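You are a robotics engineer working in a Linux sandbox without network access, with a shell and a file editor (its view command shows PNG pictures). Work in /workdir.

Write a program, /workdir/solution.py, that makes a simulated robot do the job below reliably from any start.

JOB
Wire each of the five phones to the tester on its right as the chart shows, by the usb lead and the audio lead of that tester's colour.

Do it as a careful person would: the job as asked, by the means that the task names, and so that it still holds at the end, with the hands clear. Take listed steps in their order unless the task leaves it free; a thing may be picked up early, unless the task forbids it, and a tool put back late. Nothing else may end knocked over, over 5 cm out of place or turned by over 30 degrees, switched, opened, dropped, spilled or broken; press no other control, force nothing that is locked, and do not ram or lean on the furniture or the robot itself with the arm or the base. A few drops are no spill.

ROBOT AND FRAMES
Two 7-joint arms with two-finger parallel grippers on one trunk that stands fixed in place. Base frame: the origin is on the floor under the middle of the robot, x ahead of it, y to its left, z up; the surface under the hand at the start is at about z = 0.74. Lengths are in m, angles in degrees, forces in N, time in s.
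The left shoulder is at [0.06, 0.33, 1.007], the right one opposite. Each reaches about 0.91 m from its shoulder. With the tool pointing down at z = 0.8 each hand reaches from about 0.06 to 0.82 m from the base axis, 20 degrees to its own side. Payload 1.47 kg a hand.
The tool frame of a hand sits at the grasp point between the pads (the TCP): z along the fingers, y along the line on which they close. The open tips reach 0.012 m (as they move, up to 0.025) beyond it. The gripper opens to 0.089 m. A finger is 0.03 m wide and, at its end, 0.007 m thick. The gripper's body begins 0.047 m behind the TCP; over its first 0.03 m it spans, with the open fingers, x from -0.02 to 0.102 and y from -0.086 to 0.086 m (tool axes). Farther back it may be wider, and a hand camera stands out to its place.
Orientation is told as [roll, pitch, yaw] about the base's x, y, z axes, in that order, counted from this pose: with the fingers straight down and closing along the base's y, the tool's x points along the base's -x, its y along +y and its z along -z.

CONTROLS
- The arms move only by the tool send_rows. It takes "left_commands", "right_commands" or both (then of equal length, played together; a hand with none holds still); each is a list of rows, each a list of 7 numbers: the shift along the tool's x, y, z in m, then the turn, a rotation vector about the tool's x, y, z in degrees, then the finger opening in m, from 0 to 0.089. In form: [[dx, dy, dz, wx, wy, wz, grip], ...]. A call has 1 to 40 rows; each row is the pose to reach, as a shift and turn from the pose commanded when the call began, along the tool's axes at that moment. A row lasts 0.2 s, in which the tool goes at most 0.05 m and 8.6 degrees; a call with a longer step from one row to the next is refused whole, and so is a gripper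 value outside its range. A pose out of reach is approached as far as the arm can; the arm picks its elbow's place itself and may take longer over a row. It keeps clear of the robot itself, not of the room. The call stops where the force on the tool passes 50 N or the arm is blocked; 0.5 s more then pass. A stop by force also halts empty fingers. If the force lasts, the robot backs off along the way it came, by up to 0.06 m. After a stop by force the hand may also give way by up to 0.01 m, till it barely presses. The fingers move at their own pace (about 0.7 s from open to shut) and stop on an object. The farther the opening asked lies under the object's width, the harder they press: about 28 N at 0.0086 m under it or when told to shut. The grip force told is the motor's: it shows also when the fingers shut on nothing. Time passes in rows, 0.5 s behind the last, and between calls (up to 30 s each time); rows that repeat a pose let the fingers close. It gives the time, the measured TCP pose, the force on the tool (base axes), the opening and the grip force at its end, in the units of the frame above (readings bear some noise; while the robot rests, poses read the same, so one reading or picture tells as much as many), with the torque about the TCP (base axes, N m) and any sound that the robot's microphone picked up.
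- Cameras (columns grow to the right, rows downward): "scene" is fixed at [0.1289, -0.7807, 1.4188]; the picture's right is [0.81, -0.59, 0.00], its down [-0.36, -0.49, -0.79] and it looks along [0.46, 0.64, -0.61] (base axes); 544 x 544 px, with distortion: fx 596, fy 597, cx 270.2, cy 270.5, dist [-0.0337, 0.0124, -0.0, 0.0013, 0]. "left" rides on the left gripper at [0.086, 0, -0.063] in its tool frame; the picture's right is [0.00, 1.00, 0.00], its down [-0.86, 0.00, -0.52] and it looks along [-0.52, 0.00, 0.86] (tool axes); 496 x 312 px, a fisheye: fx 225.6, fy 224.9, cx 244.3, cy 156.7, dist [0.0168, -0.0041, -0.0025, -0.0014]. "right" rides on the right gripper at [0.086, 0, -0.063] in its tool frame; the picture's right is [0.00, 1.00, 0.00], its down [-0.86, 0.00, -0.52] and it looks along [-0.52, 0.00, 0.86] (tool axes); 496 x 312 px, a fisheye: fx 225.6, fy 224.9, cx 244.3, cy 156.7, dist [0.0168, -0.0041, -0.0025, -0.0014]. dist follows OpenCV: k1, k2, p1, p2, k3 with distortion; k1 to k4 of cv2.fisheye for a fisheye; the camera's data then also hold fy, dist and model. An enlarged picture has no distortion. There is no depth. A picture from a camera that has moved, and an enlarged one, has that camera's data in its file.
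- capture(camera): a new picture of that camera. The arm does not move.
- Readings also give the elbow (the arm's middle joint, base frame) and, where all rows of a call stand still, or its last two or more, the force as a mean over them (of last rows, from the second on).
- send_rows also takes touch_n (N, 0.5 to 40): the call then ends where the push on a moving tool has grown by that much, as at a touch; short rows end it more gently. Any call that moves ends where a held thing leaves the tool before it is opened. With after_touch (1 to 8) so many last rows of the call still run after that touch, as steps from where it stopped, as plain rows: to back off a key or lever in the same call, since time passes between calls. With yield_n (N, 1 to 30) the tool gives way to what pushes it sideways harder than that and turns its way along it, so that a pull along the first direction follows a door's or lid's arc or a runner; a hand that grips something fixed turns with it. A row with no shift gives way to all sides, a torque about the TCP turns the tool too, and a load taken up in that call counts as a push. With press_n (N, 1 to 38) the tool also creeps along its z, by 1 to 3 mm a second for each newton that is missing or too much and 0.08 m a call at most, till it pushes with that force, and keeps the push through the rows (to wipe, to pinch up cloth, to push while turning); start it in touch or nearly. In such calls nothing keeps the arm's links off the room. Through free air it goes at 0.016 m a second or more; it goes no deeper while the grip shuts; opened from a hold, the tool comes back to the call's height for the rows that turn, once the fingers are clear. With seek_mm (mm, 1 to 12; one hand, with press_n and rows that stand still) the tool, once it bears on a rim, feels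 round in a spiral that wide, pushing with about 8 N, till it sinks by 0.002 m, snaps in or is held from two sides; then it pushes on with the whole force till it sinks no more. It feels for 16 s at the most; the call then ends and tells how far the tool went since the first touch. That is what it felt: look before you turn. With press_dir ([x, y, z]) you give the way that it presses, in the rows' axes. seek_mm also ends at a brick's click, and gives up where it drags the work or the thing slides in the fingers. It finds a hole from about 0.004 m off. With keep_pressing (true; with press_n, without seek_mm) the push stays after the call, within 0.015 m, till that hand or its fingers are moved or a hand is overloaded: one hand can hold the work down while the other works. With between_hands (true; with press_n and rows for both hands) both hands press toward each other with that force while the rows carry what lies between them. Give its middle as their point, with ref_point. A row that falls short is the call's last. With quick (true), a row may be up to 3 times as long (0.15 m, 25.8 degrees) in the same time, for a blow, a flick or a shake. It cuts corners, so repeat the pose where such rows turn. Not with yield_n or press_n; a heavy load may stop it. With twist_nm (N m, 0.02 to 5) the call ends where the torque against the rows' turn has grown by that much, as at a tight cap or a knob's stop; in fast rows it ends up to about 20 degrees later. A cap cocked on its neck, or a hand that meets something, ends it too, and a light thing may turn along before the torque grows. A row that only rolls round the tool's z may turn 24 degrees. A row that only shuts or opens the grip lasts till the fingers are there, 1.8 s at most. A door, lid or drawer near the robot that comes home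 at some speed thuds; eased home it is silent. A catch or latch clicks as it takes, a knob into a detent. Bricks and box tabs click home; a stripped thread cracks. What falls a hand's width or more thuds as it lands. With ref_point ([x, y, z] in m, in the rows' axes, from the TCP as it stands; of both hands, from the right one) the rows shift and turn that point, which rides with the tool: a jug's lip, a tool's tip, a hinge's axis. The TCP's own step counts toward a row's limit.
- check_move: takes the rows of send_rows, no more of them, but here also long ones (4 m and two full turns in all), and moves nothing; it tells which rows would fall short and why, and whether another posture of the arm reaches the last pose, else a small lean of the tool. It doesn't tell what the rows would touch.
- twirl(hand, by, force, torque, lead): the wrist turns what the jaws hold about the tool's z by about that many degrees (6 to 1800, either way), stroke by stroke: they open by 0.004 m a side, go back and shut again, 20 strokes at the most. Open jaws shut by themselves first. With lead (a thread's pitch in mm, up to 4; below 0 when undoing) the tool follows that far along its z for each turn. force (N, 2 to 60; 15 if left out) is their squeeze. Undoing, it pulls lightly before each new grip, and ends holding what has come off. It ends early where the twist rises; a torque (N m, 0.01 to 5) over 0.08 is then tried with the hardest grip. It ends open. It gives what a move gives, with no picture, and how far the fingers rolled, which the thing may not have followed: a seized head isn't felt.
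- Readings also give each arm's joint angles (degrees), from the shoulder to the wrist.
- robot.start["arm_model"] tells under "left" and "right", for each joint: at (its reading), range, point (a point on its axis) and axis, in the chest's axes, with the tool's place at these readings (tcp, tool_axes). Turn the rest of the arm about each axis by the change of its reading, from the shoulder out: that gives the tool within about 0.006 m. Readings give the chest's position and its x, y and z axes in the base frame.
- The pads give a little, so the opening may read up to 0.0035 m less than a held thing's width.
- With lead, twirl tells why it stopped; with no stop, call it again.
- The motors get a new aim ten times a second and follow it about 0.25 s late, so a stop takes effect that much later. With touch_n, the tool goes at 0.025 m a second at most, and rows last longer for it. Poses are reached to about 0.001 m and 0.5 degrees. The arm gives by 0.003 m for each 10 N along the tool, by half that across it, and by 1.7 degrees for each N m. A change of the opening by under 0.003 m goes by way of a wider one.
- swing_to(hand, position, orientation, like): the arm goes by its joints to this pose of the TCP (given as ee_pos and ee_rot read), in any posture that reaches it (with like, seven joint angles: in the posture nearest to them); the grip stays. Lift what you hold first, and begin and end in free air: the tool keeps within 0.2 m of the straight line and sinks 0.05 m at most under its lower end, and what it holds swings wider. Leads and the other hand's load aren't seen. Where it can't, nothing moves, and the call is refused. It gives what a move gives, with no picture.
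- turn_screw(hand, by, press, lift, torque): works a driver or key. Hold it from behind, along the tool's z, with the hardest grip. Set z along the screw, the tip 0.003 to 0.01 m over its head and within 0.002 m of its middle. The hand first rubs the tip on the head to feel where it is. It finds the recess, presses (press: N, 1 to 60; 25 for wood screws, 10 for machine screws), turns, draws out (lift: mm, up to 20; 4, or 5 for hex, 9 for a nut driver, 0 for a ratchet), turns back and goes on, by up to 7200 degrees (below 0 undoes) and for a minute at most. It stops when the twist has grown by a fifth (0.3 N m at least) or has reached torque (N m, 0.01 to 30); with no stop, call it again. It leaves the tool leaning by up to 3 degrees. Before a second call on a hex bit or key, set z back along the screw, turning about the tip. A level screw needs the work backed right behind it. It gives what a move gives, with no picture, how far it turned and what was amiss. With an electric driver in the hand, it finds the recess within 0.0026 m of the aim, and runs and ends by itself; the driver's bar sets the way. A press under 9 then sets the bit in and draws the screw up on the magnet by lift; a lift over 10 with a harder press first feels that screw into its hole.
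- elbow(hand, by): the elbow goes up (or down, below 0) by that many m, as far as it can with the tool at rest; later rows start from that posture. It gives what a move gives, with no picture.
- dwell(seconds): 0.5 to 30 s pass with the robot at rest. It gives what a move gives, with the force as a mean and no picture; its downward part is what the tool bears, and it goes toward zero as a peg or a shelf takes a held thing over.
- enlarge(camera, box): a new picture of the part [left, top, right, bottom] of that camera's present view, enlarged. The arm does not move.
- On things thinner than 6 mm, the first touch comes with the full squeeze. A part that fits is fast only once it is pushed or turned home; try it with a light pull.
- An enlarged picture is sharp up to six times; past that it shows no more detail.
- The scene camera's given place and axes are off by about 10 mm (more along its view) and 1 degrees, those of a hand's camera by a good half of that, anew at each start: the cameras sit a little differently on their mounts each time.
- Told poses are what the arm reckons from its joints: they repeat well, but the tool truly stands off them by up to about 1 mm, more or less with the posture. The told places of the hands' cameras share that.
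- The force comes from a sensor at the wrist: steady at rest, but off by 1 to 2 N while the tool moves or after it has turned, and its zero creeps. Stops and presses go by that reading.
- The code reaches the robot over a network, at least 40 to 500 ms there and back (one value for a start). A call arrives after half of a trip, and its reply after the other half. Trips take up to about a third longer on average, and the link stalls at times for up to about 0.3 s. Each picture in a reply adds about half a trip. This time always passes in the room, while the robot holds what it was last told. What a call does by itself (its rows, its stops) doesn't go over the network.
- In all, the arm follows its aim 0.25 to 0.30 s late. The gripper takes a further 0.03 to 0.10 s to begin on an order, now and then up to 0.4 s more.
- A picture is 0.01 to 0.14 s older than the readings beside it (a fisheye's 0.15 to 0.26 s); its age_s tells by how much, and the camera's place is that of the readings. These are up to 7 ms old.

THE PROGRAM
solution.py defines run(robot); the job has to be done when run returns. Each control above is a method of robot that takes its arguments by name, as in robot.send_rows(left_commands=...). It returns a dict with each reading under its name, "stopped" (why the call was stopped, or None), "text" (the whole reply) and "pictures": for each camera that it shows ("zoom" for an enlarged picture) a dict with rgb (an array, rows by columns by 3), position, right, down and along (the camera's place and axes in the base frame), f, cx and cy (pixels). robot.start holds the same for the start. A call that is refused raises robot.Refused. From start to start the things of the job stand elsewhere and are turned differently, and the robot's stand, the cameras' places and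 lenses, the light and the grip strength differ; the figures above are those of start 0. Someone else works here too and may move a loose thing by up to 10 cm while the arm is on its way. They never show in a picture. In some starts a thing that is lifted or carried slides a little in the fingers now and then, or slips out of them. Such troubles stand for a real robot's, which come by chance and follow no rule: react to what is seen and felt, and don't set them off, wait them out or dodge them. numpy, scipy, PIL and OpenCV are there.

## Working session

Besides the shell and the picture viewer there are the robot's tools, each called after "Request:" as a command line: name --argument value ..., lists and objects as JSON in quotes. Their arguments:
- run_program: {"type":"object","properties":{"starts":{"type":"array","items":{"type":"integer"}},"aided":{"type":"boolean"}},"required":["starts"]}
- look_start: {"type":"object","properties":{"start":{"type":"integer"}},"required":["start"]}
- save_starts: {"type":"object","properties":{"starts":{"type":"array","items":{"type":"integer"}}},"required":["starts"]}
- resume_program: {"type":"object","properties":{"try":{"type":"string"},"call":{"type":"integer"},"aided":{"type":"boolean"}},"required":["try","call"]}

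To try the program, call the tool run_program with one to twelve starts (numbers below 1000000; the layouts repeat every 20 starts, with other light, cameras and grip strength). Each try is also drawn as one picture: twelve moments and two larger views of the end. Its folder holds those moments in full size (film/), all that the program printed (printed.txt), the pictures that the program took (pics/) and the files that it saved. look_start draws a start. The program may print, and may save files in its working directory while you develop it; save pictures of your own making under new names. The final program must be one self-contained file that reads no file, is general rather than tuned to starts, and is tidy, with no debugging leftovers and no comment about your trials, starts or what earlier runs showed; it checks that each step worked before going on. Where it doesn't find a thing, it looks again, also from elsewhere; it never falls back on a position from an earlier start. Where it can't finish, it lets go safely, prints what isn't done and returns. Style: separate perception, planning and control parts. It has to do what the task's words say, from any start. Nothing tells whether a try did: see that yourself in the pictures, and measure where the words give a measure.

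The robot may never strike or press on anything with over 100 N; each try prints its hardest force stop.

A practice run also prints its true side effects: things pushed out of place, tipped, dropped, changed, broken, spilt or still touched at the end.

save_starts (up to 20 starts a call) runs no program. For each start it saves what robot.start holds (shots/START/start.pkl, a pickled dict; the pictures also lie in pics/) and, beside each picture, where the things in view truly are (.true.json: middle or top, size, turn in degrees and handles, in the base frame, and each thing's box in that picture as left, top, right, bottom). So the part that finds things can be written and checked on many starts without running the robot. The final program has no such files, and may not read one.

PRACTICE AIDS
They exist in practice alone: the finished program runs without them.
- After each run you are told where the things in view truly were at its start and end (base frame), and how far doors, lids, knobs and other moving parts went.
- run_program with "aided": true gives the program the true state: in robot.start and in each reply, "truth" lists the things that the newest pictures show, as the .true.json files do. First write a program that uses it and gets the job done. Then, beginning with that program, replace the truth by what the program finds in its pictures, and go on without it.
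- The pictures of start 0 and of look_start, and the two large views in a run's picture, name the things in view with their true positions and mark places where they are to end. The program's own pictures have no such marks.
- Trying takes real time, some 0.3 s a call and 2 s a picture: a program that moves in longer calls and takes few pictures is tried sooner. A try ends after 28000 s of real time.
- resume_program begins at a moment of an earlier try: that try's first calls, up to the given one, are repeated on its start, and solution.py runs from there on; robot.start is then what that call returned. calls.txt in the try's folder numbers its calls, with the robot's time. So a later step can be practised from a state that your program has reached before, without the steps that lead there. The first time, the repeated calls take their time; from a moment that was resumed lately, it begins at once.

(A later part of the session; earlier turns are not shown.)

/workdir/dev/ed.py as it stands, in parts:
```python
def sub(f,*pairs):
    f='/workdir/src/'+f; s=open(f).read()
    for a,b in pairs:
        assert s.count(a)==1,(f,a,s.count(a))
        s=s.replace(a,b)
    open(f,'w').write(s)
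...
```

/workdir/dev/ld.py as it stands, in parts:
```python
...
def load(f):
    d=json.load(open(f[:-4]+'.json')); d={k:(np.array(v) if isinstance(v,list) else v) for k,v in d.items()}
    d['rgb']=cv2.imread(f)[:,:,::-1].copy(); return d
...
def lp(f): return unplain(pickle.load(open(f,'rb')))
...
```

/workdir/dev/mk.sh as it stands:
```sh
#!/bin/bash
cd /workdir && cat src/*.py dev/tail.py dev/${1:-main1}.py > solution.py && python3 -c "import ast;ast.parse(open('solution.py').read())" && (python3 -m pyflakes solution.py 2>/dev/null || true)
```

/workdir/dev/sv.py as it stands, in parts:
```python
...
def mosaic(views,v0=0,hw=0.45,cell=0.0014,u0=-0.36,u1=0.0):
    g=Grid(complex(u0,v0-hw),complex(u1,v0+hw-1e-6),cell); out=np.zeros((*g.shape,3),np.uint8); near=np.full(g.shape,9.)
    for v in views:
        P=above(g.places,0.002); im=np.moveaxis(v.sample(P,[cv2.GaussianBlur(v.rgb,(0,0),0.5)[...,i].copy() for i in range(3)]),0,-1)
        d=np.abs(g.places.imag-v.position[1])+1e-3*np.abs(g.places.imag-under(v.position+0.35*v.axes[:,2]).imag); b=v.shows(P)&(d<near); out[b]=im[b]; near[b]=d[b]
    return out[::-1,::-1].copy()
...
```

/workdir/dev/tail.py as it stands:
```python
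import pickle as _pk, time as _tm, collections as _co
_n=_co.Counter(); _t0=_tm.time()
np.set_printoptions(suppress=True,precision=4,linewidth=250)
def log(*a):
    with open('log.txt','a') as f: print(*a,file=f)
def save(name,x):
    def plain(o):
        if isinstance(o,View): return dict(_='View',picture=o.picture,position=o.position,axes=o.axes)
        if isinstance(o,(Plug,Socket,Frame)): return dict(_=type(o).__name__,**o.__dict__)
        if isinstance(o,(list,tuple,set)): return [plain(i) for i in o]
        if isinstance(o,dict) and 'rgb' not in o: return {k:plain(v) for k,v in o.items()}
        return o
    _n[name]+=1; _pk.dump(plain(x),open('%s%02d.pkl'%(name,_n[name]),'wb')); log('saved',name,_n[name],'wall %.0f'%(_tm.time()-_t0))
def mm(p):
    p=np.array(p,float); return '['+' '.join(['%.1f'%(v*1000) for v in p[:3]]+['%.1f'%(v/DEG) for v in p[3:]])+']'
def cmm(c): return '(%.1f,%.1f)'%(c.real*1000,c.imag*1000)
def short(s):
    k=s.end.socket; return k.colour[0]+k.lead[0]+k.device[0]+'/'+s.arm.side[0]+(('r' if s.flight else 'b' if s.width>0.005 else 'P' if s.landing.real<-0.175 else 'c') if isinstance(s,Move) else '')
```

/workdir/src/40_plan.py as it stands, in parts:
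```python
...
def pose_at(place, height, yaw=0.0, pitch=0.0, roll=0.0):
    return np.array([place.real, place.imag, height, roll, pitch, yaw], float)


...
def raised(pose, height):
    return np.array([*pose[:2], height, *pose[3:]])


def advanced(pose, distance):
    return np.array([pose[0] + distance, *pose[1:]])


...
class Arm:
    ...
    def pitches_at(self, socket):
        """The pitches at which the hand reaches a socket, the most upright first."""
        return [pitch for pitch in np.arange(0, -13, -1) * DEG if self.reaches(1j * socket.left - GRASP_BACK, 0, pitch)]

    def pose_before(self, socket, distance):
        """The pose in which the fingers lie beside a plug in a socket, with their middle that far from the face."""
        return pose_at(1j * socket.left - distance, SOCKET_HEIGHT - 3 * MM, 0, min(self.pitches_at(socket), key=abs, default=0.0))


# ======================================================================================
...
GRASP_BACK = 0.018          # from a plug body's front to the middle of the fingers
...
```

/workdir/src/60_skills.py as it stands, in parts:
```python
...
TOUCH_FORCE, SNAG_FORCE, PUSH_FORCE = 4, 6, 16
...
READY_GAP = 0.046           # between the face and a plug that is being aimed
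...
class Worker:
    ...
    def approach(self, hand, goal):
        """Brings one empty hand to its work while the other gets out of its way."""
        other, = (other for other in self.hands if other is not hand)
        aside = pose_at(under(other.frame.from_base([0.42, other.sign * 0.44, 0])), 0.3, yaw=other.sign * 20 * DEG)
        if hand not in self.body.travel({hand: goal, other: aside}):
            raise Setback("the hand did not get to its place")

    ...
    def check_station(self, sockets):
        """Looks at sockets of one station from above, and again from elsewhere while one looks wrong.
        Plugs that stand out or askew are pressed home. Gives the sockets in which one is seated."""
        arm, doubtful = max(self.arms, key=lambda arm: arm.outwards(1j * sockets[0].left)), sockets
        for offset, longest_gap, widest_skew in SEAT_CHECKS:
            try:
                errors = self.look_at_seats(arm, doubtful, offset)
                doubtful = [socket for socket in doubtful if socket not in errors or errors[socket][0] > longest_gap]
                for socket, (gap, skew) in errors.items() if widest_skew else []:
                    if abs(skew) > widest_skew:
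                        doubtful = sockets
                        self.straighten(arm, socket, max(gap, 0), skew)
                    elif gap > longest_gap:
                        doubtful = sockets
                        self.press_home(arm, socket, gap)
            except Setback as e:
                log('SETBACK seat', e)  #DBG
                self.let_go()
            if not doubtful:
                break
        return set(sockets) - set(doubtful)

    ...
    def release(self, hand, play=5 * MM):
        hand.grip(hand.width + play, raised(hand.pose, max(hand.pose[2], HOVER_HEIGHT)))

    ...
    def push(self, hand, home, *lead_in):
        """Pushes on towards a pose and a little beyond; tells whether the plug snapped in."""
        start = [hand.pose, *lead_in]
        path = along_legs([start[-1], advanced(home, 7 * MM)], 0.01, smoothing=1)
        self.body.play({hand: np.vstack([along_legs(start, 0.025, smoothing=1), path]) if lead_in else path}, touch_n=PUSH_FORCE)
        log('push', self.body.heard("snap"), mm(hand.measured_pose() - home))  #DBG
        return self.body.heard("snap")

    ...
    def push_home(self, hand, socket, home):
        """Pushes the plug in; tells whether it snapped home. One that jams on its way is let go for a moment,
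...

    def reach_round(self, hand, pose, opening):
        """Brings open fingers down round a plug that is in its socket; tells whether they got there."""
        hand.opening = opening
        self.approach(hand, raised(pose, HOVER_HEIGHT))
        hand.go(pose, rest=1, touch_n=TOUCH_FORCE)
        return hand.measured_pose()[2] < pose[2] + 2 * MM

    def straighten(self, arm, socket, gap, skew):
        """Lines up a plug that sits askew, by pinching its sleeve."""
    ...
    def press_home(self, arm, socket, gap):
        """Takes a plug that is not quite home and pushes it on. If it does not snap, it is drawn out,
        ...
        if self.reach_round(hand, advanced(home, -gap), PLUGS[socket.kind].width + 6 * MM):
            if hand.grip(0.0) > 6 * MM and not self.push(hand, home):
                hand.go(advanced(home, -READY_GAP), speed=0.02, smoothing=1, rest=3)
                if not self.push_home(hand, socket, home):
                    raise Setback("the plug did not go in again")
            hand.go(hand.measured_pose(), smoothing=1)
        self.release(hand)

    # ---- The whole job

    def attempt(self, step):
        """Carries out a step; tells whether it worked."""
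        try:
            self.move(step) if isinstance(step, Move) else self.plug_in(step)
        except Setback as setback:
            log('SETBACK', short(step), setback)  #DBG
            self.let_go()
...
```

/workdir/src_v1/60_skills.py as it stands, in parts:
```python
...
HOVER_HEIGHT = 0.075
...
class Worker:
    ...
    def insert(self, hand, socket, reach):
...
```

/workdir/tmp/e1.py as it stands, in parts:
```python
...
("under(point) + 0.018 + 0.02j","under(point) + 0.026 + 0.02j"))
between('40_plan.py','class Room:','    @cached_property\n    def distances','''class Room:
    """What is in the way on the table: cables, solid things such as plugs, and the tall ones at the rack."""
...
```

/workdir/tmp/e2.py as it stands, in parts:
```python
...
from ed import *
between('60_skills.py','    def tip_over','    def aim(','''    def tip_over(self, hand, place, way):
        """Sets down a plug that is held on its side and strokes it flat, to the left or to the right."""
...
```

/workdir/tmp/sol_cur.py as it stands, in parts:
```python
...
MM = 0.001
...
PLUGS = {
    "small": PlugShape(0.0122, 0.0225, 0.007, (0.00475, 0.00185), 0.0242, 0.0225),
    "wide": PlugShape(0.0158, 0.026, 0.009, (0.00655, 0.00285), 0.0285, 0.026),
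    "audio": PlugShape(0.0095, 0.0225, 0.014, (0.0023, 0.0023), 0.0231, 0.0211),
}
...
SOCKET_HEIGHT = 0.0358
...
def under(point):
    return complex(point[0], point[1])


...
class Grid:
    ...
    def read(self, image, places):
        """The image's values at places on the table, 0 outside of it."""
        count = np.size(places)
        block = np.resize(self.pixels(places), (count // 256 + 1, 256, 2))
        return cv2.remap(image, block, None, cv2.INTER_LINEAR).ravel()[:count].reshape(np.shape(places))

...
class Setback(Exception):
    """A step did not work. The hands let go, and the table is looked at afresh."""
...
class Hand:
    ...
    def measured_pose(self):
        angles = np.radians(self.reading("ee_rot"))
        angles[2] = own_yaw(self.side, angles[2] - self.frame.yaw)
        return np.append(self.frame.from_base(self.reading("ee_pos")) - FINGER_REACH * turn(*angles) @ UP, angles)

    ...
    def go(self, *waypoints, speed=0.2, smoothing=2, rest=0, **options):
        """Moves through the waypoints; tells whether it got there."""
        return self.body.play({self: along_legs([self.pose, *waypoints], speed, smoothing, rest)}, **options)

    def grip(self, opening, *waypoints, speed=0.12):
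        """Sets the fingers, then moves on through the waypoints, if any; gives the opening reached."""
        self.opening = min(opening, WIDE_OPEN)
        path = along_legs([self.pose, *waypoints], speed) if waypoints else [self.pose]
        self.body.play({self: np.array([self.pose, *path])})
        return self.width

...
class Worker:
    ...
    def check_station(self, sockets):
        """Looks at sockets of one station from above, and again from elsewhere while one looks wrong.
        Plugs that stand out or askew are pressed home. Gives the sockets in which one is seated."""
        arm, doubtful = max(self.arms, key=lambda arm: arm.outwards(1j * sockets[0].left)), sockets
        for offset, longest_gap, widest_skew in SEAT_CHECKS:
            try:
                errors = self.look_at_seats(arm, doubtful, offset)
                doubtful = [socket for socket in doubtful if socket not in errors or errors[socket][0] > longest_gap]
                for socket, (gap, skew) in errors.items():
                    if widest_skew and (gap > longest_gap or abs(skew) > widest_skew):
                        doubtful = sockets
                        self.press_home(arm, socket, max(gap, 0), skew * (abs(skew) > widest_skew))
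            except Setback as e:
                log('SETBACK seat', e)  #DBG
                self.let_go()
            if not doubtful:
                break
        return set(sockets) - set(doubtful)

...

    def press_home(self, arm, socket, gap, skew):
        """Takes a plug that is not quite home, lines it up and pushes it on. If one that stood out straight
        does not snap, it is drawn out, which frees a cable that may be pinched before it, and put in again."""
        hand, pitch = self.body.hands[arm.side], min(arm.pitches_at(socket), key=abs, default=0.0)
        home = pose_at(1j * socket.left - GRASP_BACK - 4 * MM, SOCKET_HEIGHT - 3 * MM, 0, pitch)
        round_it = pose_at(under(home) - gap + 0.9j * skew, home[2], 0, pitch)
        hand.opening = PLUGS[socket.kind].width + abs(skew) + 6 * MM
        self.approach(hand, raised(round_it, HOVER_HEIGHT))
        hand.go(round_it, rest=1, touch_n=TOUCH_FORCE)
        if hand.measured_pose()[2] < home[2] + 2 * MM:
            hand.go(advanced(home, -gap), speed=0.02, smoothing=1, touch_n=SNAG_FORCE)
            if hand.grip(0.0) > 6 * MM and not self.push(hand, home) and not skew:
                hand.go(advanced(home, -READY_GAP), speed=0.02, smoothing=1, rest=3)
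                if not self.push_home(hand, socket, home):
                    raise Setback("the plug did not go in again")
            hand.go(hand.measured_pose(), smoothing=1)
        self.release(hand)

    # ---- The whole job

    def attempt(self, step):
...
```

```bash
cd /workdir && python3 - <<'E'
import sys; sys.path.insert(0,'dev')
from ed import *
s=open('src/60_skills.py').read()
a=s.index("    def reach_round("); b=s.index("    # ---- The whole job")
new='''    def press_home(self, arm, socket, gap, skew):
        """Takes a plug that is not quite home, lines it up and pushes it on. If one that stood out straight
        does not snap, it is drawn out, which frees a cable that may be pinched before it, and put in again."""
        hand, pitch = self.body.hands[arm.side], min(arm.pitches_at(socket), key=abs, default=0.0)
        home = pose_at(1j * socket.left - GRASP_BACK - 4 * MM, SOCKET_HEIGHT - 3 * MM, 0, pitch)
        left, right = (max(side * 1.2 * skew + MM, 2.5 * MM) for side in (1, -1))
        round_it = pose_at(under(home) - gap + 0.5j * (left - right), home[2], 0, pitch)
        hand.opening = PLUGS[socket.kind].width + left + right
        self.approach(hand, raised(round_it, HOVER_HEIGHT))
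        hand.go(round_it, rest=1, touch_n=TOUCH_FORCE)
        if hand.measured_pose()[2] < home[2] + 2 * MM:
            hand.go(advanced(home, -gap), speed=0.02, smoothing=1, touch_n=SNAG_FORCE)
            if hand.grip(0.0) > 6 * MM and not self.push(hand, home) and not skew:
                hand.go(advanced(home, -READY_GAP), speed=0.02, smoothing=1, rest=3)
                if not self.push_home(hand, socket, home):
                    raise Setback("the plug did not go in again")
            hand.go(hand.measured_pose(), smoothing=1)
        self.release(hand)

'''
open('src/60_skills.py','w').write(s[:a]+new+s[b:])
sub('60_skills.py',('''                for socket, (gap, skew) in errors.items() if widest_skew else []:
                    if abs(skew) > widest_skew:
                        doubtful = sockets
                        self.straighten(arm, socket, max(gap, 0), skew)
                    elif gap > longest_gap:
                        doubtful = sockets
                        self.press_home(arm, socket, gap)
''','''                for socket, (gap, skew) in errors.items():
                    if widest_skew and (gap > longest_gap or abs(skew) > widest_skew):
                        doubtful = sockets
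                        self.press_home(arm, socket, max(gap, 0), skew * (abs(skew) > widest_skew))
'''))
sub('40_plan.py',('''
    def pose_before(self, socket, distance):
        """The pose in which the fingers lie beside a plug in a socket, with their middle that far from the face."""
        return pose_at(1j * socket.left - distance, SOCKET_HEIGHT - 3 * MM, 0, min(self.pitches_at(socket), key=abs, default=0.0))
''',''))
E
diff src/40_plan.py src_v9/40_plan.py; python3 - <<'E'
import pickle
R=pickle.load(open('/workdir/tmp/cov.pkl','rb'))
import numpy as np
np.set_printoptions(precision=3,suppress=True,linewidth=200)
for r in R: print(r[0],r[1],r[2],r[3],'ncov',len(r[5]),'other',len(r[6]))
E
cat dev/sv.py; cat dev/t_plan.py | head -30
```

```text
030_start140 23 yap/lr [('bu', np.int64(2))] ncov 2 other 0
030_start141 4 rup/lr [('ga', 13)] ncov 1 other 5
030_start141 21 pat/rP [('pu', 13)] ncov 1 other 1
030_start147 1 yup/lP [('ra', 13)] ncov 3 other 2
030_start147 23 gap/lr [('ru', 13)] ncov 7 other 4
030_start147 37 rap/lr [('yu', 13)] ncov 4 other 6
030_start147 38 rap/rr [('yu', 13)] ncov 3 other 3
030_start149 1 bat/rP [('pu', 13)] ncov 3 other 2
030_start149 6 pap/rr [('gu', 13)] ncov 2 other 1
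030_start149 7 gup/rr [('pa', 13)] ncov 1 other 2
030_start149 8 pap/rr [('gu', 13)] ncov 116 other 4
030_start149 9 gup/lr [('pa', 13)] ncov 4 other 124
030_start152 26 rap/lr [('yu', 13)] ncov 4 other 6
029_start121 4 rup/lr [('ga', 13)] ncov 2 other 4
029_start121 45 bap/rr [('pu', np.int64(2))] ncov 2 other 1
029_start121 46 bap/rr [('pu', np.int64(2))] ncov 2 other 1
029_start121 47 bap/rr [('pu', np.int64(2))] ncov 3 other 1
029_start121 48 bap/rr [('pu', np.int64(2))] ncov 2 other 1
029_start121 49 bat/rP [('pu', np.int64(2))] ncov 3 other 1
029_start121 50 pup/rr [('pa', 13)] ncov 1 other 7
029_start121 53 pap/rr [('bu', np.int64(2))] ncov 5 other 0
029_start122 18 yap/lr [('bu', 13)] ncov 3 other 4
029_start125 20 bup/rr [('gu', 13)] ncov 2 other 3
029_start125 27 gup/rr [('bu', np.int64(2))] ncov 3 other 0
029_start128 10 rup/lr [('yu', np.int64(2))] ncov 4 other 0
029_start128 16 yap/lr [('bu', 13)] ncov 2 other 3
029_start129 18 gup/rr [('pa', 13)] ncov 1 other 1
029_start129 34 bap/rr [('pu', 13)] ncov 3 other 3
029_start139 14 gup/rr [('bu', np.int64(2))] ncov 7 other 0
# usage: sv.py run n1 n2 a-b ...  : top-down true-colour mosaics of surveys; run may be '017:42'; '@v,hw' zooms on a part
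import sys; sys.path.insert(0,'dev')
from ld import *
def mosaic(views,v0=0,hw=0.45,cell=0.0014,u0=-0.36,u1=0.0):
    g=Grid(complex(u0,v0-hw),complex(u1,v0+hw-1e-6),cell); out=np.zeros((*g.shape,3),np.uint8); near=np.full(g.shape,9.)
    for v in views:
        P=above(g.places,0.002); im=np.moveaxis(v.sample(P,[cv2.GaussianBlur(v.rgb,(0,0),0.5)[...,i].copy() for i in range(3)]),0,-1)
        d=np.abs(g.places.imag-v.position[1])+1e-3*np.abs(g.places.imag-under(v.position+0.35*v.axes[:,2]).imag); b=v.shows(P)&(d<near); out[b]=im[b]; near[b]=d[b]
    return out[::-1,::-1].copy()
if __name__=='__main__':
    ims=[]; run=None; v0,hw=0,0.45
    for a in sys.argv[1:]:
        if 'start' in a: run=a; continue
        if ':' in a: run=a.replace(':','_start'); continue
        if a[0]=='@': v0,hw=map(float,a[1:].split(',')); continue
        r=list(map(int,a.split('-')))
        for n in range(r[0],r[-1]+1):
            d=lp(f'runs/{run}/survey{n:02d}.pkl'); im=mosaic(d[0],v0,hw); cv2.putText(im,run[9:]+':s%d'%n,(4,im.shape[0]-6),0,0.5,(255,0,255),1); ims.append(np.pad(im,((0,3),(0,3),(0,0))))
    w=max(i.shape[1] for i in ims); ims=[np.pad(i,((0,0),(0,w-i.shape[1]),(0,0))) for i in ims]; c=min(1950//w,len(ims))
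    while len(ims)%c: ims.append(ims[0]*0)
    cv2.imwrite('tmp/a.png',np.vstack([np.hstack(ims[i:i+c]) for i in range(0,len(ims),c)])[:,:,::-1])
import sys; sys.path.insert(0,'dev')
from ld import *
import time
def setup_for(run):
    rack,shots,f=lp(sorted(glob.glob(f'runs/{run}/cal*.pkl'))[-1]); return Progress(sockets_of(['red','yellow','green','blue','purple'])),[Arm(s,f['left'][0]) for s in SIDES]
def table_of(run,n):
    views,seated,hw=lp(f'runs/{run}/survey{int(n):02d}.pkl'); return Table(views,Grid(complex(-0.41,-hw),complex(-0.004,hw),0.8*MM)),set(seated)
def planner_at(run,n):
    p,arms=setup_for(run); table,p.seated=table_of(run,n); return Planner(table,p,arms)
def one(a):
    out=[]; m.log=lambda *x: out.append(' '.join(map(str,x))) if x[0]=='offers' else 0
    t=time.process_time(); p=planner_at(*a); t1=time.process_time(); s=p.next_step()
    return '%s:%s %.0f+%.0fs %s %s'%(a[0][9:],a[1],t1-t,time.process_time()-t1,cmm(s.landing) if isinstance(s,Move) else '',out[0][7:230])
if __name__=='__main__':
    from multiprocessing import Pool
    jobs=[]
    for n in sys.argv[1:]:
        if ':' in n: run=n.replace(':','_start'); continue
        if n=='all': jobs+=[(r[5:],1) for r in sorted(glob.glob('runs/013_*')+glob.glob('runs/017_*'))]; continue
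        jobs.append((run,n))
    for s in Pool(2).imap(one,jobs): print(s)
```

```bash
cd /workdir && cat > dev/t_cov2.py <<'E'
import sys; sys.path.insert(0,'dev')
from t_plan import *
from sv import mosaic
R=pickle.load(open('tmp/cov.pkl','rb')); ims=[]
for r in R:
    if r[3][0][1]!=13 or (r[0][-3:],r[1]) in [('149',8),('149',9),('147',38),('121',4)]: continue
    views=lp(f'runs/{r[0]}/survey{r[1]:02d}.pkl')[0]
    al=np.concatenate([r[5],r[6]]); c=r[5].mean()*0.5+0.5*al.mean(); cell=0.0004; hw=0.075
    im=mosaic(views,c.imag,hw,cell,c.real-hw,c.real+hw-1e-6)
    H,W=im.shape[:2]
    for pts,col in [(r[5],(255,255,255)),(r[6],(0,0,0))]:
        for p in pts: cv2.circle(im,(int(W-1-(p.imag-c.imag+hw)/cell),int(H-1-(p.real-c.real+hw)/cell)),9,col,1)
    cv2.putText(im,'%s:%d %s %s'%(r[0][-3:],r[1],r[2],r[3][0][0]),(4,H-6),0,0.5,(255,0,255),1); ims.append(im[:375,:375])
while len(ims)%5: ims.append(ims[0]*0)
cv2.imwrite('tmp/a.png',np.vstack([np.hstack(ims[i:i+5]) for i in range(0,len(ims),5)])[:,:,::-1])
E
python3 dev/t_cov2.py
```

```text
(no output)
```

View /workdir/tmp/a.png

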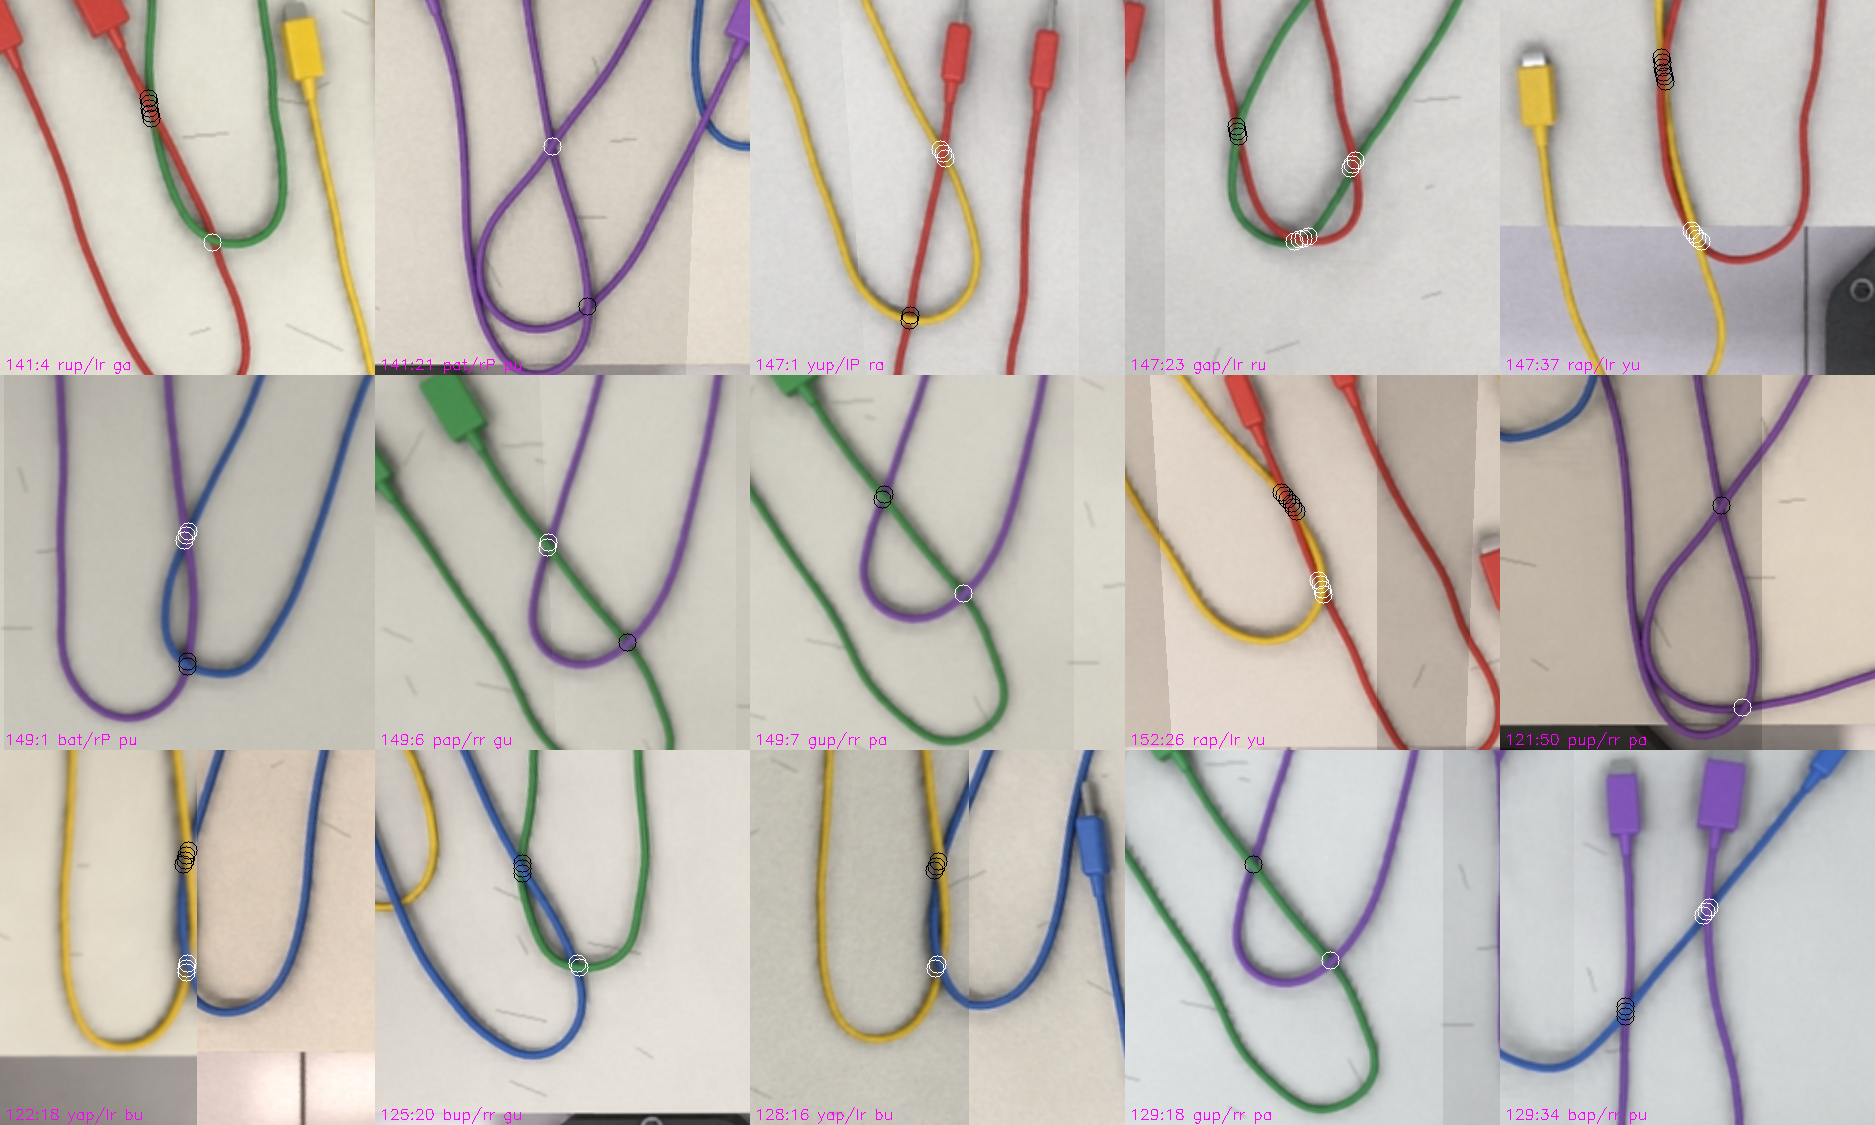

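```bash
cd /workdir && dev/mk.sh main_skew
```

```text
(no output)
```

Request:
run_program --starts '[139,150]'

```text
start 139: the program ran to its end; ended at 417 s after 210 calls; force stops 0; side effects: none; picture: runs/033_start139/film.png
truly, at the start (base frame, m): red charging lead middle [0.559, 0.168, 0.742]; red small usb plug middle [0.659, 0.175, 0.744], turned -98.0 degrees; red wide usb plug middle [0.652, 0.134, 0.744], turned -98.0 degrees; red audio lead middle [0.57, 0.265, 0.742]; red audio plug middle [0.656, 0.325, 0.744], turned -90.0 degrees; red audio plug middle [0.656, 0.283, 0.744], turned -90.0 degrees; yellow charging lead middle [0.461, 0.287, 0.742]; yellow small usb plug middle [0.553, 0.325, 0.744], turned -79.0 degrees; yellow wide usb plug middle [0.56, 0.284, 0.744], turned -79.0 degrees; yellow audio lead middle [0.55, -0.038, 0.742]; yellow audio plug middle [0.648, -0.005, 0.744], turned -83.0 degrees; yellow audio plug middle [0.653, -0.046, 0.744], turned -83.0 degrees; green charging lead middle [0.467, -0.135, 0.742]; green small usb plug middle [0.567, -0.131, 0.744], turned -100.0 degrees; green wide usb plug middle [0.559, -0.173, 0.744], turned -100.0 degrees; green audio lead middle [0.542, 0.061, 0.742]
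truly, at the end (base frame, m): red charging lead middle [0.594, 0.275, 0.759]; red small usb plug middle [0.689, 0.306, 0.777], turned -90.0 degrees; red wide usb plug middle [0.689, 0.247, 0.776], turned -90.0 degrees; red audio lead middle [0.605, 0.252, 0.757]; red audio plug middle [0.692, 0.333, 0.776], turned -91.0 degrees; red audio plug middle [0.693, 0.215, 0.776], turned -90.0 degrees; yellow charging lead middle [0.466, 0.055, 0.743]; yellow small usb plug middle [0.562, 0.074, 0.744], turned -107.0 degrees; yellow wide usb plug middle [0.56, 0.045, 0.746], turned -72.0 degrees; yellow audio lead middle [0.55, -0.038, 0.742]; yellow audio plug middle [0.648, -0.005, 0.744], turned -83.0 degrees; yellow audio plug middle [0.653, -0.046, 0.744], turned -83.0 degrees; green charging lead middle [0.467, -0.135, 0.742]; green small usb plug middle [0.567, -0.131, 0.744], turned -100.0 degrees; green wide usb plug middle [0.559, -0.173, 0.744], turned -100.0 degrees; green audio lead middle [0.542, 0.061, 0.742]
wide -1 4; small 1 4; wide 1 4; audio 1 4; small -1 4; audio -1 4;

start 150: the program ran to its end; ended at 507 s after 236 calls; force stops 0; side effects: none; picture: runs/033_start150/film.png
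truly, at the start (base frame, m): red charging lead middle [0.412, 0.151, 0.742]; red small usb plug middle [0.509, 0.175, 0.744], turned -88.0 degrees; red wide usb plug middle [0.51, 0.133, 0.744], turned -88.0 degrees; red audio lead middle [0.506, 0.196, 0.742]; red audio plug middle [0.59, 0.23, 0.744], turned -59.0 degrees; red audio plug middle [0.612, 0.194, 0.744], turned -59.0 degrees; yellow charging lead middle [0.441, 0.313, 0.742]; yellow small usb plug middle [0.535, 0.346, 0.744], turned -82.0 degrees; yellow wide usb plug middle [0.54, 0.305, 0.744], turned -82.0 degrees; yellow audio lead middle [0.474, 0.015, 0.742]; yellow audio plug middle [0.577, 0.018, 0.744], turned -100.0 degrees; yellow audio plug middle [0.57, -0.023, 0.744], turned -100.0 degrees; green charging lead middle [0.492, -0.129, 0.742]; green small usb plug middle [0.59, -0.142, 0.744], turned -109.0 degrees; green wide usb plug middle [0.579, -0.182, 0.744], turned -109.0 degrees; green audio lead middle [0.48, 0.106, 0.742]
truly, at the end (base frame, m): red charging lead middle [0.412, 0.151, 0.742]; red small usb plug middle [0.509, 0.175, 0.744], turned -88.0 degrees; red wide usb plug middle [0.51, 0.133, 0.744], turned -88.0 degrees; red audio lead middle [0.506, 0.196, 0.742]; red audio plug middle [0.59, 0.23, 0.744], turned -59.0 degrees; red audio plug middle [0.612, 0.194, 0.744], turned -59.0 degrees; yellow charging lead middle [0.441, 0.313, 0.742]; yellow small usb plug middle [0.535, 0.346, 0.744], turned -82.0 degrees; yellow wide usb plug middle [0.54, 0.305, 0.744], turned -82.0 degrees; yellow audio lead middle [0.474, 0.015, 0.742]; yellow audio plug middle [0.577, 0.018, 0.744], turned -100.0 degrees; yellow audio plug middle [0.57, -0.023, 0.744], turned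 -100.0 degrees; green charging lead middle [0.492, -0.129, 0.742]; green small usb plug middle [0.59, -0.142, 0.744], turned -109.0 degrees; green wide usb plug middle [0.579, -0.182, 0.744], turned -109.0 degrees; green audio lead middle [0.48, 0.106, 0.742]
wide -1 4; small 1 4; wide 1 4; audio 1 4; small -1 4; audio -1 4;
```

```bash
cd /workdir && dev/mk.sh && for s in 139 150; do echo "=== $s"; grep -n -E "SKEWED|gaps|push|SETBACK|POP|seek" runs/033_start$s/log.txt | sed -n '/SKEWED/,$p' | cut -c1-200 | tr -d "[]()'," ; done
```

```text
=== 139
156:SKEWED wide -1 0.022
160:gaps red small 0.0/0.3 wide 0.3/-6.0 audio -0.0/0.1 audio -0.3/-0.1
167:push False 1.9 -0.2 -0.3 0.0 0.8 -0.2
173:gaps red small 0.5/-0.1 wide -0.2/-0.5 audio 0.5/-0.1 audio -0.8/-0.2
179:SKEWED small 1 0.011
183:gaps red small 0.7/5.4 wide 0.0/-0.3 audio 1.0/-0.5 audio -0.0/-0.2
190:push False 3.6 -0.2 -0.0 -0.2 0.3 0.2
196:gaps red small 0.5/0.3 wide -0.2/-0.3 audio 0.7/0.0 audio -0.8/0.0
202:SKEWED wide 1 0.016
206:gaps red small 0.2/0.7 wide 1.8/6.2 audio 0.2/0.4 audio -0.0/-0.1
213:push False 2.9 -0.7 -0.6 0.3 0.3 0.0
219:gaps red small 0.5/0.5 wide 0.3/-0.4 audio 0.4/0.2 audio -0.8/0.1
225:SKEWED audio 1 0.015
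229:gaps red small 0.5/0.5 wide 0.5/-0.6 audio 0.5/0.1 audio 1.5/-0.4
236:push False -0.4 -0.5 -0.3 0.1 0.6 -0.3
239:push True -0.5 -0.6 -0.6 -0.2 0.2 0.0
246:gaps red small 0.4/0.2 wide 0.2/-0.7 audio 0.7/-0.1 audio -1.3/0.2
252:SKEWED small -1 0.011
256:gaps red small 2.5/-3.6 wide 0.3/-0.3 audio 0.2/0.4 audio 0.2/0.3
263:push False 0.9 -0.1 1.0 0.0 0.5 -0.2
269:gaps red small 0.4/0.2 wide -0.0/-0.6 audio 0.4/-0.0 audio -0.8/0.2
275:SKEWED audio -1 0.013
279:gaps red small -0.5/0.4 wide 0.0/-0.8 audio 0.7/0.2 audio -0.0/-0.2
=== 150
160:SKEWED wide -1 0.022
164:gaps purple small 0.3/-0.1 wide 1.1/-6.6 audio 0.3/-0.0 audio 0.8/0.0
171:push False 3.3 0.5 -0.4 -0.4 0.5 0.0
177:gaps purple small 0.6/-0.6 wide 1.1/-1.3 audio 0.3/-0.4 audio -0.2/-0.1
183:SKEWED small 1 0.011
187:gaps purple small -0.4/5.9 wide 1.4/-0.7 audio 0.6/-0.9 audio 0.3/0.0
194:push False 2.0 0.7 0.2 -0.1 0.8 0.1
203:push False -0.4 0.8 -0.4 0.4 0.2 0.0
206:push True -0.2 0.8 -0.3 -0.2 0.3 -0.1
213:gaps purple small 0.3/-0.2 wide -0.2/-1.0 audio 0.5/-0.2 audio -0.5/-0.2
219:SKEWED wide 1 0.016
223:gaps purple small 0.1/-0.2 wide 2.9/5.7 audio 0.3/-0.2 audio 0.3/-0.2
230:push False 1.8 0.4 0.9 -0.1 0.4 0.3
236:gaps purple small 0.5/-0.0 wide 1.6/0.1 audio 0.5/-0.0 audio -0.3/0.1
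242:SKEWED audio 1 0.015
246:gaps purple small 0.1/0.1 wide 0.9/-0.2 audio 0.3/0.1 audio 1.6/-0.3
253:push False -0.3 1.1 0.3 0.0 0.4 0.0
256:push True 0.3 0.6 -0.3 -0.1 0.3 0.0
263:gaps purple small 0.5/-0.1 wide 1.6/0.1 audio 0.5/-0.1 audio -0.0/-0.2
269:SKEWED small -1 0.011
273:gaps purple small 2.1/-5.0 wide 0.9/-0.3 audio 0.1/-0.1 audio 0.6/-0.5
280:push False 1.0 0.9 0.2 0.0 1.2 0.1
286:gaps purple small 0.3/-0.3 wide 1.4/-0.1 audio 0.3/-0.1 audio -0.2/-0.5
292:SKEWED audio -1 0.013
296:gaps purple small 0.1/0.0 wide 0.9/-0.2 audio 1.6/0.1 audio 0.3/-0.3
303:push False 0.3 0.9 0.0 0.1 0.7 0.1
306:push True 0.2 0.9 -0.6 0.0 -0.1 0.2
313:gaps purple small 0.3/-0.2 wide 1.3/-0.1 audio 0.5/-0.5 audio -0.2/-0.3
```

```bash
cd /workdir && tail -5 solution.py | cut -c1-120 && cp -r src src_v10 && grep -n "DBG" src/*.py | cut -c1-110 && cat src/10_view.py src/20_rack.py
```

```text
def run(robot):
    try: _run(robot)
    finally:
        L=open('log.txt').read().split('\n')
        print('wall %.0f cpu %.0f'%(_tm.time()-_t0,_tm.process_time()),'moves',sum(l.startswith('move') for l in L),'see
src/20_rack.py:120:        log('sightings', [sum(sighting[0] == side for sighting in sightings) for side in SI
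src/30_leads.py:342:    log('fit', cmm(plug.front - under(front)), 'yaw %.1f %.1fx%.1f m%.2f' % (plug.yaw / DE
src/40_plan.py:370:        log('leads', [(l.key[0][0] + l.key[1][0], [e.plug and (cmm(e.plug.middle), round(e.
src/40_plan.py:371:        log('offers', ' '.join('%s:%.1f' % (getattr(o[1], 'why', '') + short(o[1]), o[0]) f
src/40_plan.py:418:        if clearings and len(served) == 1:  #DBG
src/40_plan.py:419:            first = replace(cheapest(clearings)[1]); first.why = '%s(%.0f)<' % (short(step)
src/50_control.py:119:                log('swing refused', e)  #DBG
src/50_control.py:121:        log('swung', self.side, angles, self.reading("joint angles"), self.reading("elbo
src/50_control.py:171:                log('   ', hand.side[0], '%.1f' % self.readings['time'], len(part), mm(p
src/60_skills.py:48:            log('rack', found)  #DBG
src/60_skills.py:66:        log('cal', fitted and [(f.origin, round(f.yaw / DEG, 2), e) for f, e in fitted.val
src/60_skills.py:67:        save('cal', (rack, shots, fitted))  #DBG
src/60_skills.py:102:        save('survey', (views, set(self.progress.seated), half_width))  #DBG
src/60_skills.py:112:        save('close', (view, low, high, height, set(self.progress.seated)))  #DBG
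src/60_skills.py:133:                log('SETBACK seat', e)  #DBG
src/60_skills.py:144:        save('seat', (view, sockets))  #DBG
src/60_skills.py:145:        log('gaps', sockets[0].colour, [(s.kind, e and '%.1f/%.1f' % (e[0] * 1e3, e[1] * 
src/60_skills.py:228:        log('move', short(step), 'grasp', cmm(grasp.place), round(grasp.yaw / DEG), 'open
src/60_skills.py:263:        log('close', short(step), 'was', cmm(plug.middle), round(plug.yaw / DEG), [(cmm(p
src/60_skills.py:274:        log('grasp', 'open %.1f' % (grasp.opening * 1000), grasp.height, np.round(np.degr
src/60_skills.py:300:        save('held', (view, None, socket, front))  #DBG
src/60_skills.py:305:        log('held', 'reach', mm(reach), 'plug', mm(held[0] - front), 'droop %.1f' % (held
src/60_skills.py:318:        log('push', self.body.heard("snap"), mm(hand.measured_pose() - home))  #DBG
src/60_skills.py:326:        log('seek', self.body.heard("snap"), mm(hand.measured_pose() - home))  #DBG
src/60_skills.py:371:            log('SETBACK', short(step), setback)  #DBG
src/60_skills.py:386:                log('POP')  #DBG
# ======================================================================================
# Perception: pictures
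# ======================================================================================

class View:
    """A picture with its camera's pose in some frame, corrected by the error of the camera's mount."""

    def __init__(self, picture, frame, mount_error):
        self.picture = picture
        self.rgb = picture["rgb"]
        told = np.stack([picture["right"], picture["down"], picture["along"]], axis=1)
        self.position = frame.from_base(picture["position"] + told @ mount_error[:3])
        self.axes = turn(yaw=-frame.yaw) @ told @ Rotation.from_rotvec(mount_error[3:]).as_matrix()

    def project(self, points):
        picture = self.picture
        x, y, z = np.moveaxis((np.asarray(points) - self.position) @ self.axes, -1, 0)
        if picture.get("model") == "fisheye":
            radius = np.hypot(x, y) + 1e-12
            angle = np.arctan2(radius, z)
            scale = angle * np.polyval([*picture["dist"][::-1], 1.0], angle ** 2) / radius
        else:
            scale = 1 / np.maximum(z, 1e-6)
        return np.stack([picture["f"] * x * scale + picture["cx"],
                         picture.get("fy", picture["f"]) * y * scale + picture["cy"]], axis=-1)

    def shows(self, points, margin=1):
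        pixels = self.project(points)
        size = np.array(self.rgb.shape[1::-1])
        return np.all((pixels >= margin) & (pixels <= size - 1 - margin), axis=-1)

    def sample(self, points, images):
        """The values of images that lie like the picture, at a two-dimensional array of points."""
        pixels = self.project(points).astype(np.float32)
        return np.stack([cv2.remap(image, pixels, None, cv2.INTER_LINEAR) for image in images])


def colour_strengths(rgb):
    """For each of the five colours, the share of each pixel that it covers."""
    image = rgb.astype(np.float32)
    some = image[::4, ::4].reshape(-1, 3)
    top = some.max(axis=1)
    grey = some[(np.ptp(some, axis=1) < 0.25 * top) & (top > 70) & (top < 250)]
    if len(grey) > 50:
        cast = np.median(grey, axis=0)
        image *= cast.mean() / cast
    hue, saturation, value = cv2.split(cv2.cvtColor(image, cv2.COLOR_RGB2HSV))
    strengths = []
    for own_hue, own_saturation in PAINTS.values():
        gap = np.abs(hue - own_hue)
        chroma = np.clip((27 - np.minimum(gap, 360 - gap)) / 10, 0, 1) * saturation * value
        vivid = np.clip((chroma / (value + 10) / own_saturation - 0.2) / 0.62, 0, 1)
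        strengths.append(np.maximum(cv2.dilate(vivid, disc(2)) * chroma / (cv2.dilate(chroma, disc(2)) + 1), vivid ** 2))
    return np.stack(strengths)


def disc(radius):
    return cv2.getStructuringElement(cv2.MORPH_ELLIPSE, (2 * radius + 1, 2 * radius + 1))


class Grid:
    """Square cells that cover a level rectangle; images on it have rows ahead and columns to the left."""

    def __init__(self, low, high, cell):
        self.low, self.cell = low, cell
        self.places = np.arange(low.real, high.real, cell)[:, None] + 1j * np.arange(low.imag, high.imag, cell)
        self.shape = self.places.shape

    def cells(self, length):
        return max(1, round(length / self.cell))

    def pixels(self, places):
        offsets = (np.ravel(places) - self.low) / self.cell
        return np.column_stack([offsets.imag, offsets.real]).astype(np.float32)

    def read(self, image, places):
        """The image's values at places on the table, 0 outside of it."""
        count = np.size(places)
        block = np.resize(self.pixels(places), (count // 256 + 1, 256, 2))
        return cv2.remap(image, block, None, cv2.INTER_LINEAR).ravel()[:count].reshape(np.shape(places))

    def paint(self, mask, places, width=None, value=1):
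        """Paints the line of that width through these places, or without a width the area that they bound."""
        pixels = [np.round(16 * self.pixels(places)).astype(np.int32)]
        if width:
            cv2.polylines(mask, pixels, False, value, self.cells(width), shift=4)
        else:
            cv2.fillPoly(mask, pixels, value, shift=4)


class Patch:
    """The colours of thin things in a level plane, as one enlarged view shows them, seen from above."""

    def __init__(self, view, grid, height):
        self.grid = grid
        self.eye, self.eye_height = under(view.position), view.position[2] - height
        corners = self.eye + lattice([0, 0.1], [0, 0.1]) * heading(np.angle(under(view.axes[:, 2])))
        mapping = cv2.getPerspectiveTransform(np.float32(view.project(above(corners, height))), grid.pixels(corners))
        images = [np.ones(view.rgb.shape[:2], np.float32), np.float32(np.ptp(view.rgb, axis=2)), *colour_strengths(view.rgb)]
        self.seen, self.chroma, *strengths = (cv2.warpPerspective(image, mapping, grid.shape[::-1]) for image in images)
        size = tuple(count // grid.cells(0.004) for count in grid.shape[::-1])
        known = cv2.resize(self.seen, size, interpolation=cv2.INTER_AREA) > 0.99
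        self.strengths = [self.without_ground(strength, known) for strength in strengths]

    @staticmethod
    def without_ground(strength, known):
        """Takes away what belongs to broad coloured areas, such as mats."""
        coarse = cv2.resize(strength, known.shape[::-1], interpolation=cv2.INTER_AREA)
        lowest = cv2.erode(np.where(known, coarse, 1), np.ones((9, 9), np.uint8))
        ground = cv2.dilate(np.where(known, lowest, 0), np.ones((11, 11), np.uint8))
        ground = cv2.resize(np.minimum(ground, 0.6), strength.shape[::-1])
        return np.maximum(strength - ground, 0) / (1 - ground)

    def slant(self, place):
        """How far a thing at this place seems to shift for each unit of its height."""
        return (place - self.eye) / self.eye_height


def own_and_other(strengths, colour):
    """The strength of one colour, and that of the strongest other one."""
    others = list(strengths)
    return others.pop(COLOURS.index(colour)), reduce(np.maximum, others)


# ======================================================================================
# Perception: the rack and its sockets
# ======================================================================================

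LEAST_CONTRAST = 0.25
# The kinds of socket that are sought, how far off, at which depths of the camera, and how many a hand must see.
CALIBRATION_ROUNDS = [(["wide"], 0.036, (-0.016, 0, 0.016), 4), (PLUGS, 0.01, (-0.008, 0.008), 8), (PLUGS, 0.003, (0,), 12)]


def find_testers(view):
    """Lists (colour, middle of the front edge) of what looks like a tester's top: a patch of its
    colour and size that ends sharply at the far end and on the side away from the camera."""
    grid = Grid(0.3 - 0.7j, 1.05 + 0.7j, 2 * MM)
    length, width, band = grid.cells(TESTER_LENGTH), grid.cells(TESTER_WIDTH), 4
    on_the_left = grid.places.imag > view.position[1]
    found = []
    for colour, strength in zip(COLOURS, view.sample(above(grid.places, TESTER_TOP), colour_strengths(view.rgb))):
        top = cv2.morphologyEx(strength, cv2.MORPH_CLOSE, disc(7))
        beyond = np.roll(cv2.blur(top, (width, band)), -(length + band) // 2, axis=0)
        strip = cv2.blur(top, (band, length))
        beside = np.where(on_the_left, *(np.roll(strip, way * (width + band) // 2, axis=1) for way in (-1, 1)))
        score = cv2.blur(top, (width, length)) - beyond - beside
        peaks = (score > 0.45) & (score == ndimage.maximum_filter(score, 41))
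        found += [(colour, place - TESTER_LENGTH / 2) for place in grid.places[peaks]]
    return found


def find_rack(views):
    """The rack's rough frame and its testers' colours from left to right, or None if they are not
    all seen in a row. The views are told in a frame on the table under the robot."""
    testers = [tester for view in views for tester in find_testers(view)]
    best, best_votes = None, 0
    for _, anchor in testers:
        slots = {}
        for colour, place in testers:
            shift = place - anchor
            slot = round(shift.imag / STATION_PITCH)
            if abs(shift.imag - slot * STATION_PITCH) < 0.03 and abs(shift.real) < 0.02 + 0.1 * abs(shift.imag):
                slots.setdefault((-slot, colour), []).append(place)
        order = sorted(slots)
        whole = (sorted(colour for _, colour in order) == sorted(COLOURS)
                 and np.all(np.diff([slot for slot, _ in order]) == 1))
        votes = sum(map(len, slots.values()))
        if whole and votes > best_votes:
            places = np.array([np.mean(slots[key]) for key in order])
            yaw = np.median([np.angle(one - other) for one, other in combinations(places, 2)]) - np.pi / 2
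            middle = places.mean() - 1j * TESTER_OFFSET * heading(yaw)
            best = Frame(above(middle, NOMINAL_TABLE_Z), yaw), [colour for _, colour in order]
            best_votes = votes
    return best


def mouth_outline(kind, grown):
    """Offsets, left + 1j * up, round a socket's mouth, that far outside of it."""
    half_width, half_height = PLUGS[kind].mouth
    if kind == "audio":
        return (half_width + grown) * heading(np.linspace(0, 2 * np.pi, 24, endpoint=False))
    steps = np.linspace(-0.85, 0.85, 6)
    return np.concatenate([lattice(steps * half_width, [-half_height - grown, half_height + grown]),
                           lattice([-half_width - grown, half_width + grown], steps * half_height)])


def find_socket(view, socket, reach):
    """The contrast and the middle of the clearest dark mouth in a light rim within reach of the socket's place."""
    if not view.shows(socket.point, margin=10):
        return 0, socket.point
    cell = 0.15 * MM if reach < 0.008 else 0.3 * MM
    span, pad = round(reach / cell), round(0.008 / cell)
    steps = np.arange(-span - pad, span + pad + 1) * cell
    points = socket.point + np.stack(np.meshgrid(0.0, steps, steps, indexing="ij"), axis=-1)[0]
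    face = view.sample(points, [view.rgb.astype(np.float32).mean(axis=2)])[0]
    face = np.log(cv2.GaussianBlur(face, (0, 0), 1) + 12)

    def along_outline(grown):
        shifts = mouth_outline(socket.kind, grown) / cell + pad * (1 + 1j)
        return np.stack([face[round(shift.real):, round(shift.imag):][:2 * span + 1, :2 * span + 1] for shift in shifts])

    rises = np.tanh((along_outline(SOCKET_RIM / 2) - along_outline(-0.6 * SOCKET_RIM)) / 0.5)
    score = cv2.GaussianBlur(rises.mean(axis=0) - 0.5 * rises.std(axis=0), (0, 0), 1)
    peak = np.unravel_index(np.argmax(score), score.shape)
    if score[peak] <= 0:
        return 0, socket.point
    weights = np.clip(score - 0.8 * score[peak], 0, None)
    labels, _ = ndimage.label(weights > 0)
    middle = np.array(ndimage.center_of_mass(weights * (labels == labels[peak])))
    return score[peak], socket.point + np.append(0, (middle - span) * cell)


def adjust(rack, sightings):
    """Fits the rack's frame and the cameras' mount errors to sightings (side, picture, socket, pixel).
    The hands may disagree a little about where the rack is, so each gets its own frame."""
    def unpack(values):
        return {side: (Frame(rack.origin + values[:3] + own[6:], rack.yaw + values[3]), own[:6])
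                for side, own in zip(SIDES, values[4:].reshape(2, 9))}

    def misfits(values):
        fitted = unpack(values)
        seen = [(View(picture, *fitted[side]).project(socket.point) - pixel) / (0.003 * picture["f"])
                for side, picture, socket, pixel in sightings]
        return np.concatenate([*seen, values / doubts])

    doubts = np.array([0.03, 0.03, 2 * MM, 0.05] + 2 * ([5 * MM, 5 * MM, 10 * MM] + [0.5 * DEG] * 3 + [0.7 * MM] * 3))
    return unpack(least_squares(misfits, np.zeros(len(doubts)), x_scale=doubts, loss="soft_l1", f_scale=1.5).x)


def calibrate(rack, shots):
    """Each hand's frame and mount error from shots (side, picture, sockets in it), or None if too few
    sockets are seen. The wide sockets, which are like nothing else, are sought first and farthest,
    and also as they would look from a camera that sits nearer or farther off."""
    fitted = {side: (rack, np.zeros(6)) for side in SIDES}
    for kinds, reach, depths, least in CALIBRATION_ROUNDS:
        sightings = []
        for side, picture, sockets in shots:
            frame, mount_error = fitted[side]
            for socket in (socket for socket in sockets if socket.kind in kinds):
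                views = [View(picture, frame, mount_error + [0, 0, depth, 0, 0, 0]) for depth in depths]
                contrast, point, view = max(((*find_socket(view, socket, reach), view) for view in views), key=lambda find: find[0])
                if contrast > LEAST_CONTRAST:
                    sightings.append((side, picture, socket, view.project(point)))
        log('sightings', [sum(sighting[0] == side for sighting in sightings) for side in SIDES])  #DBG
        if any(sum(sighting[0] == side for sighting in sightings) < least for side in SIDES):
            return None
        fitted = adjust(rack, sightings)
    return fitted
```

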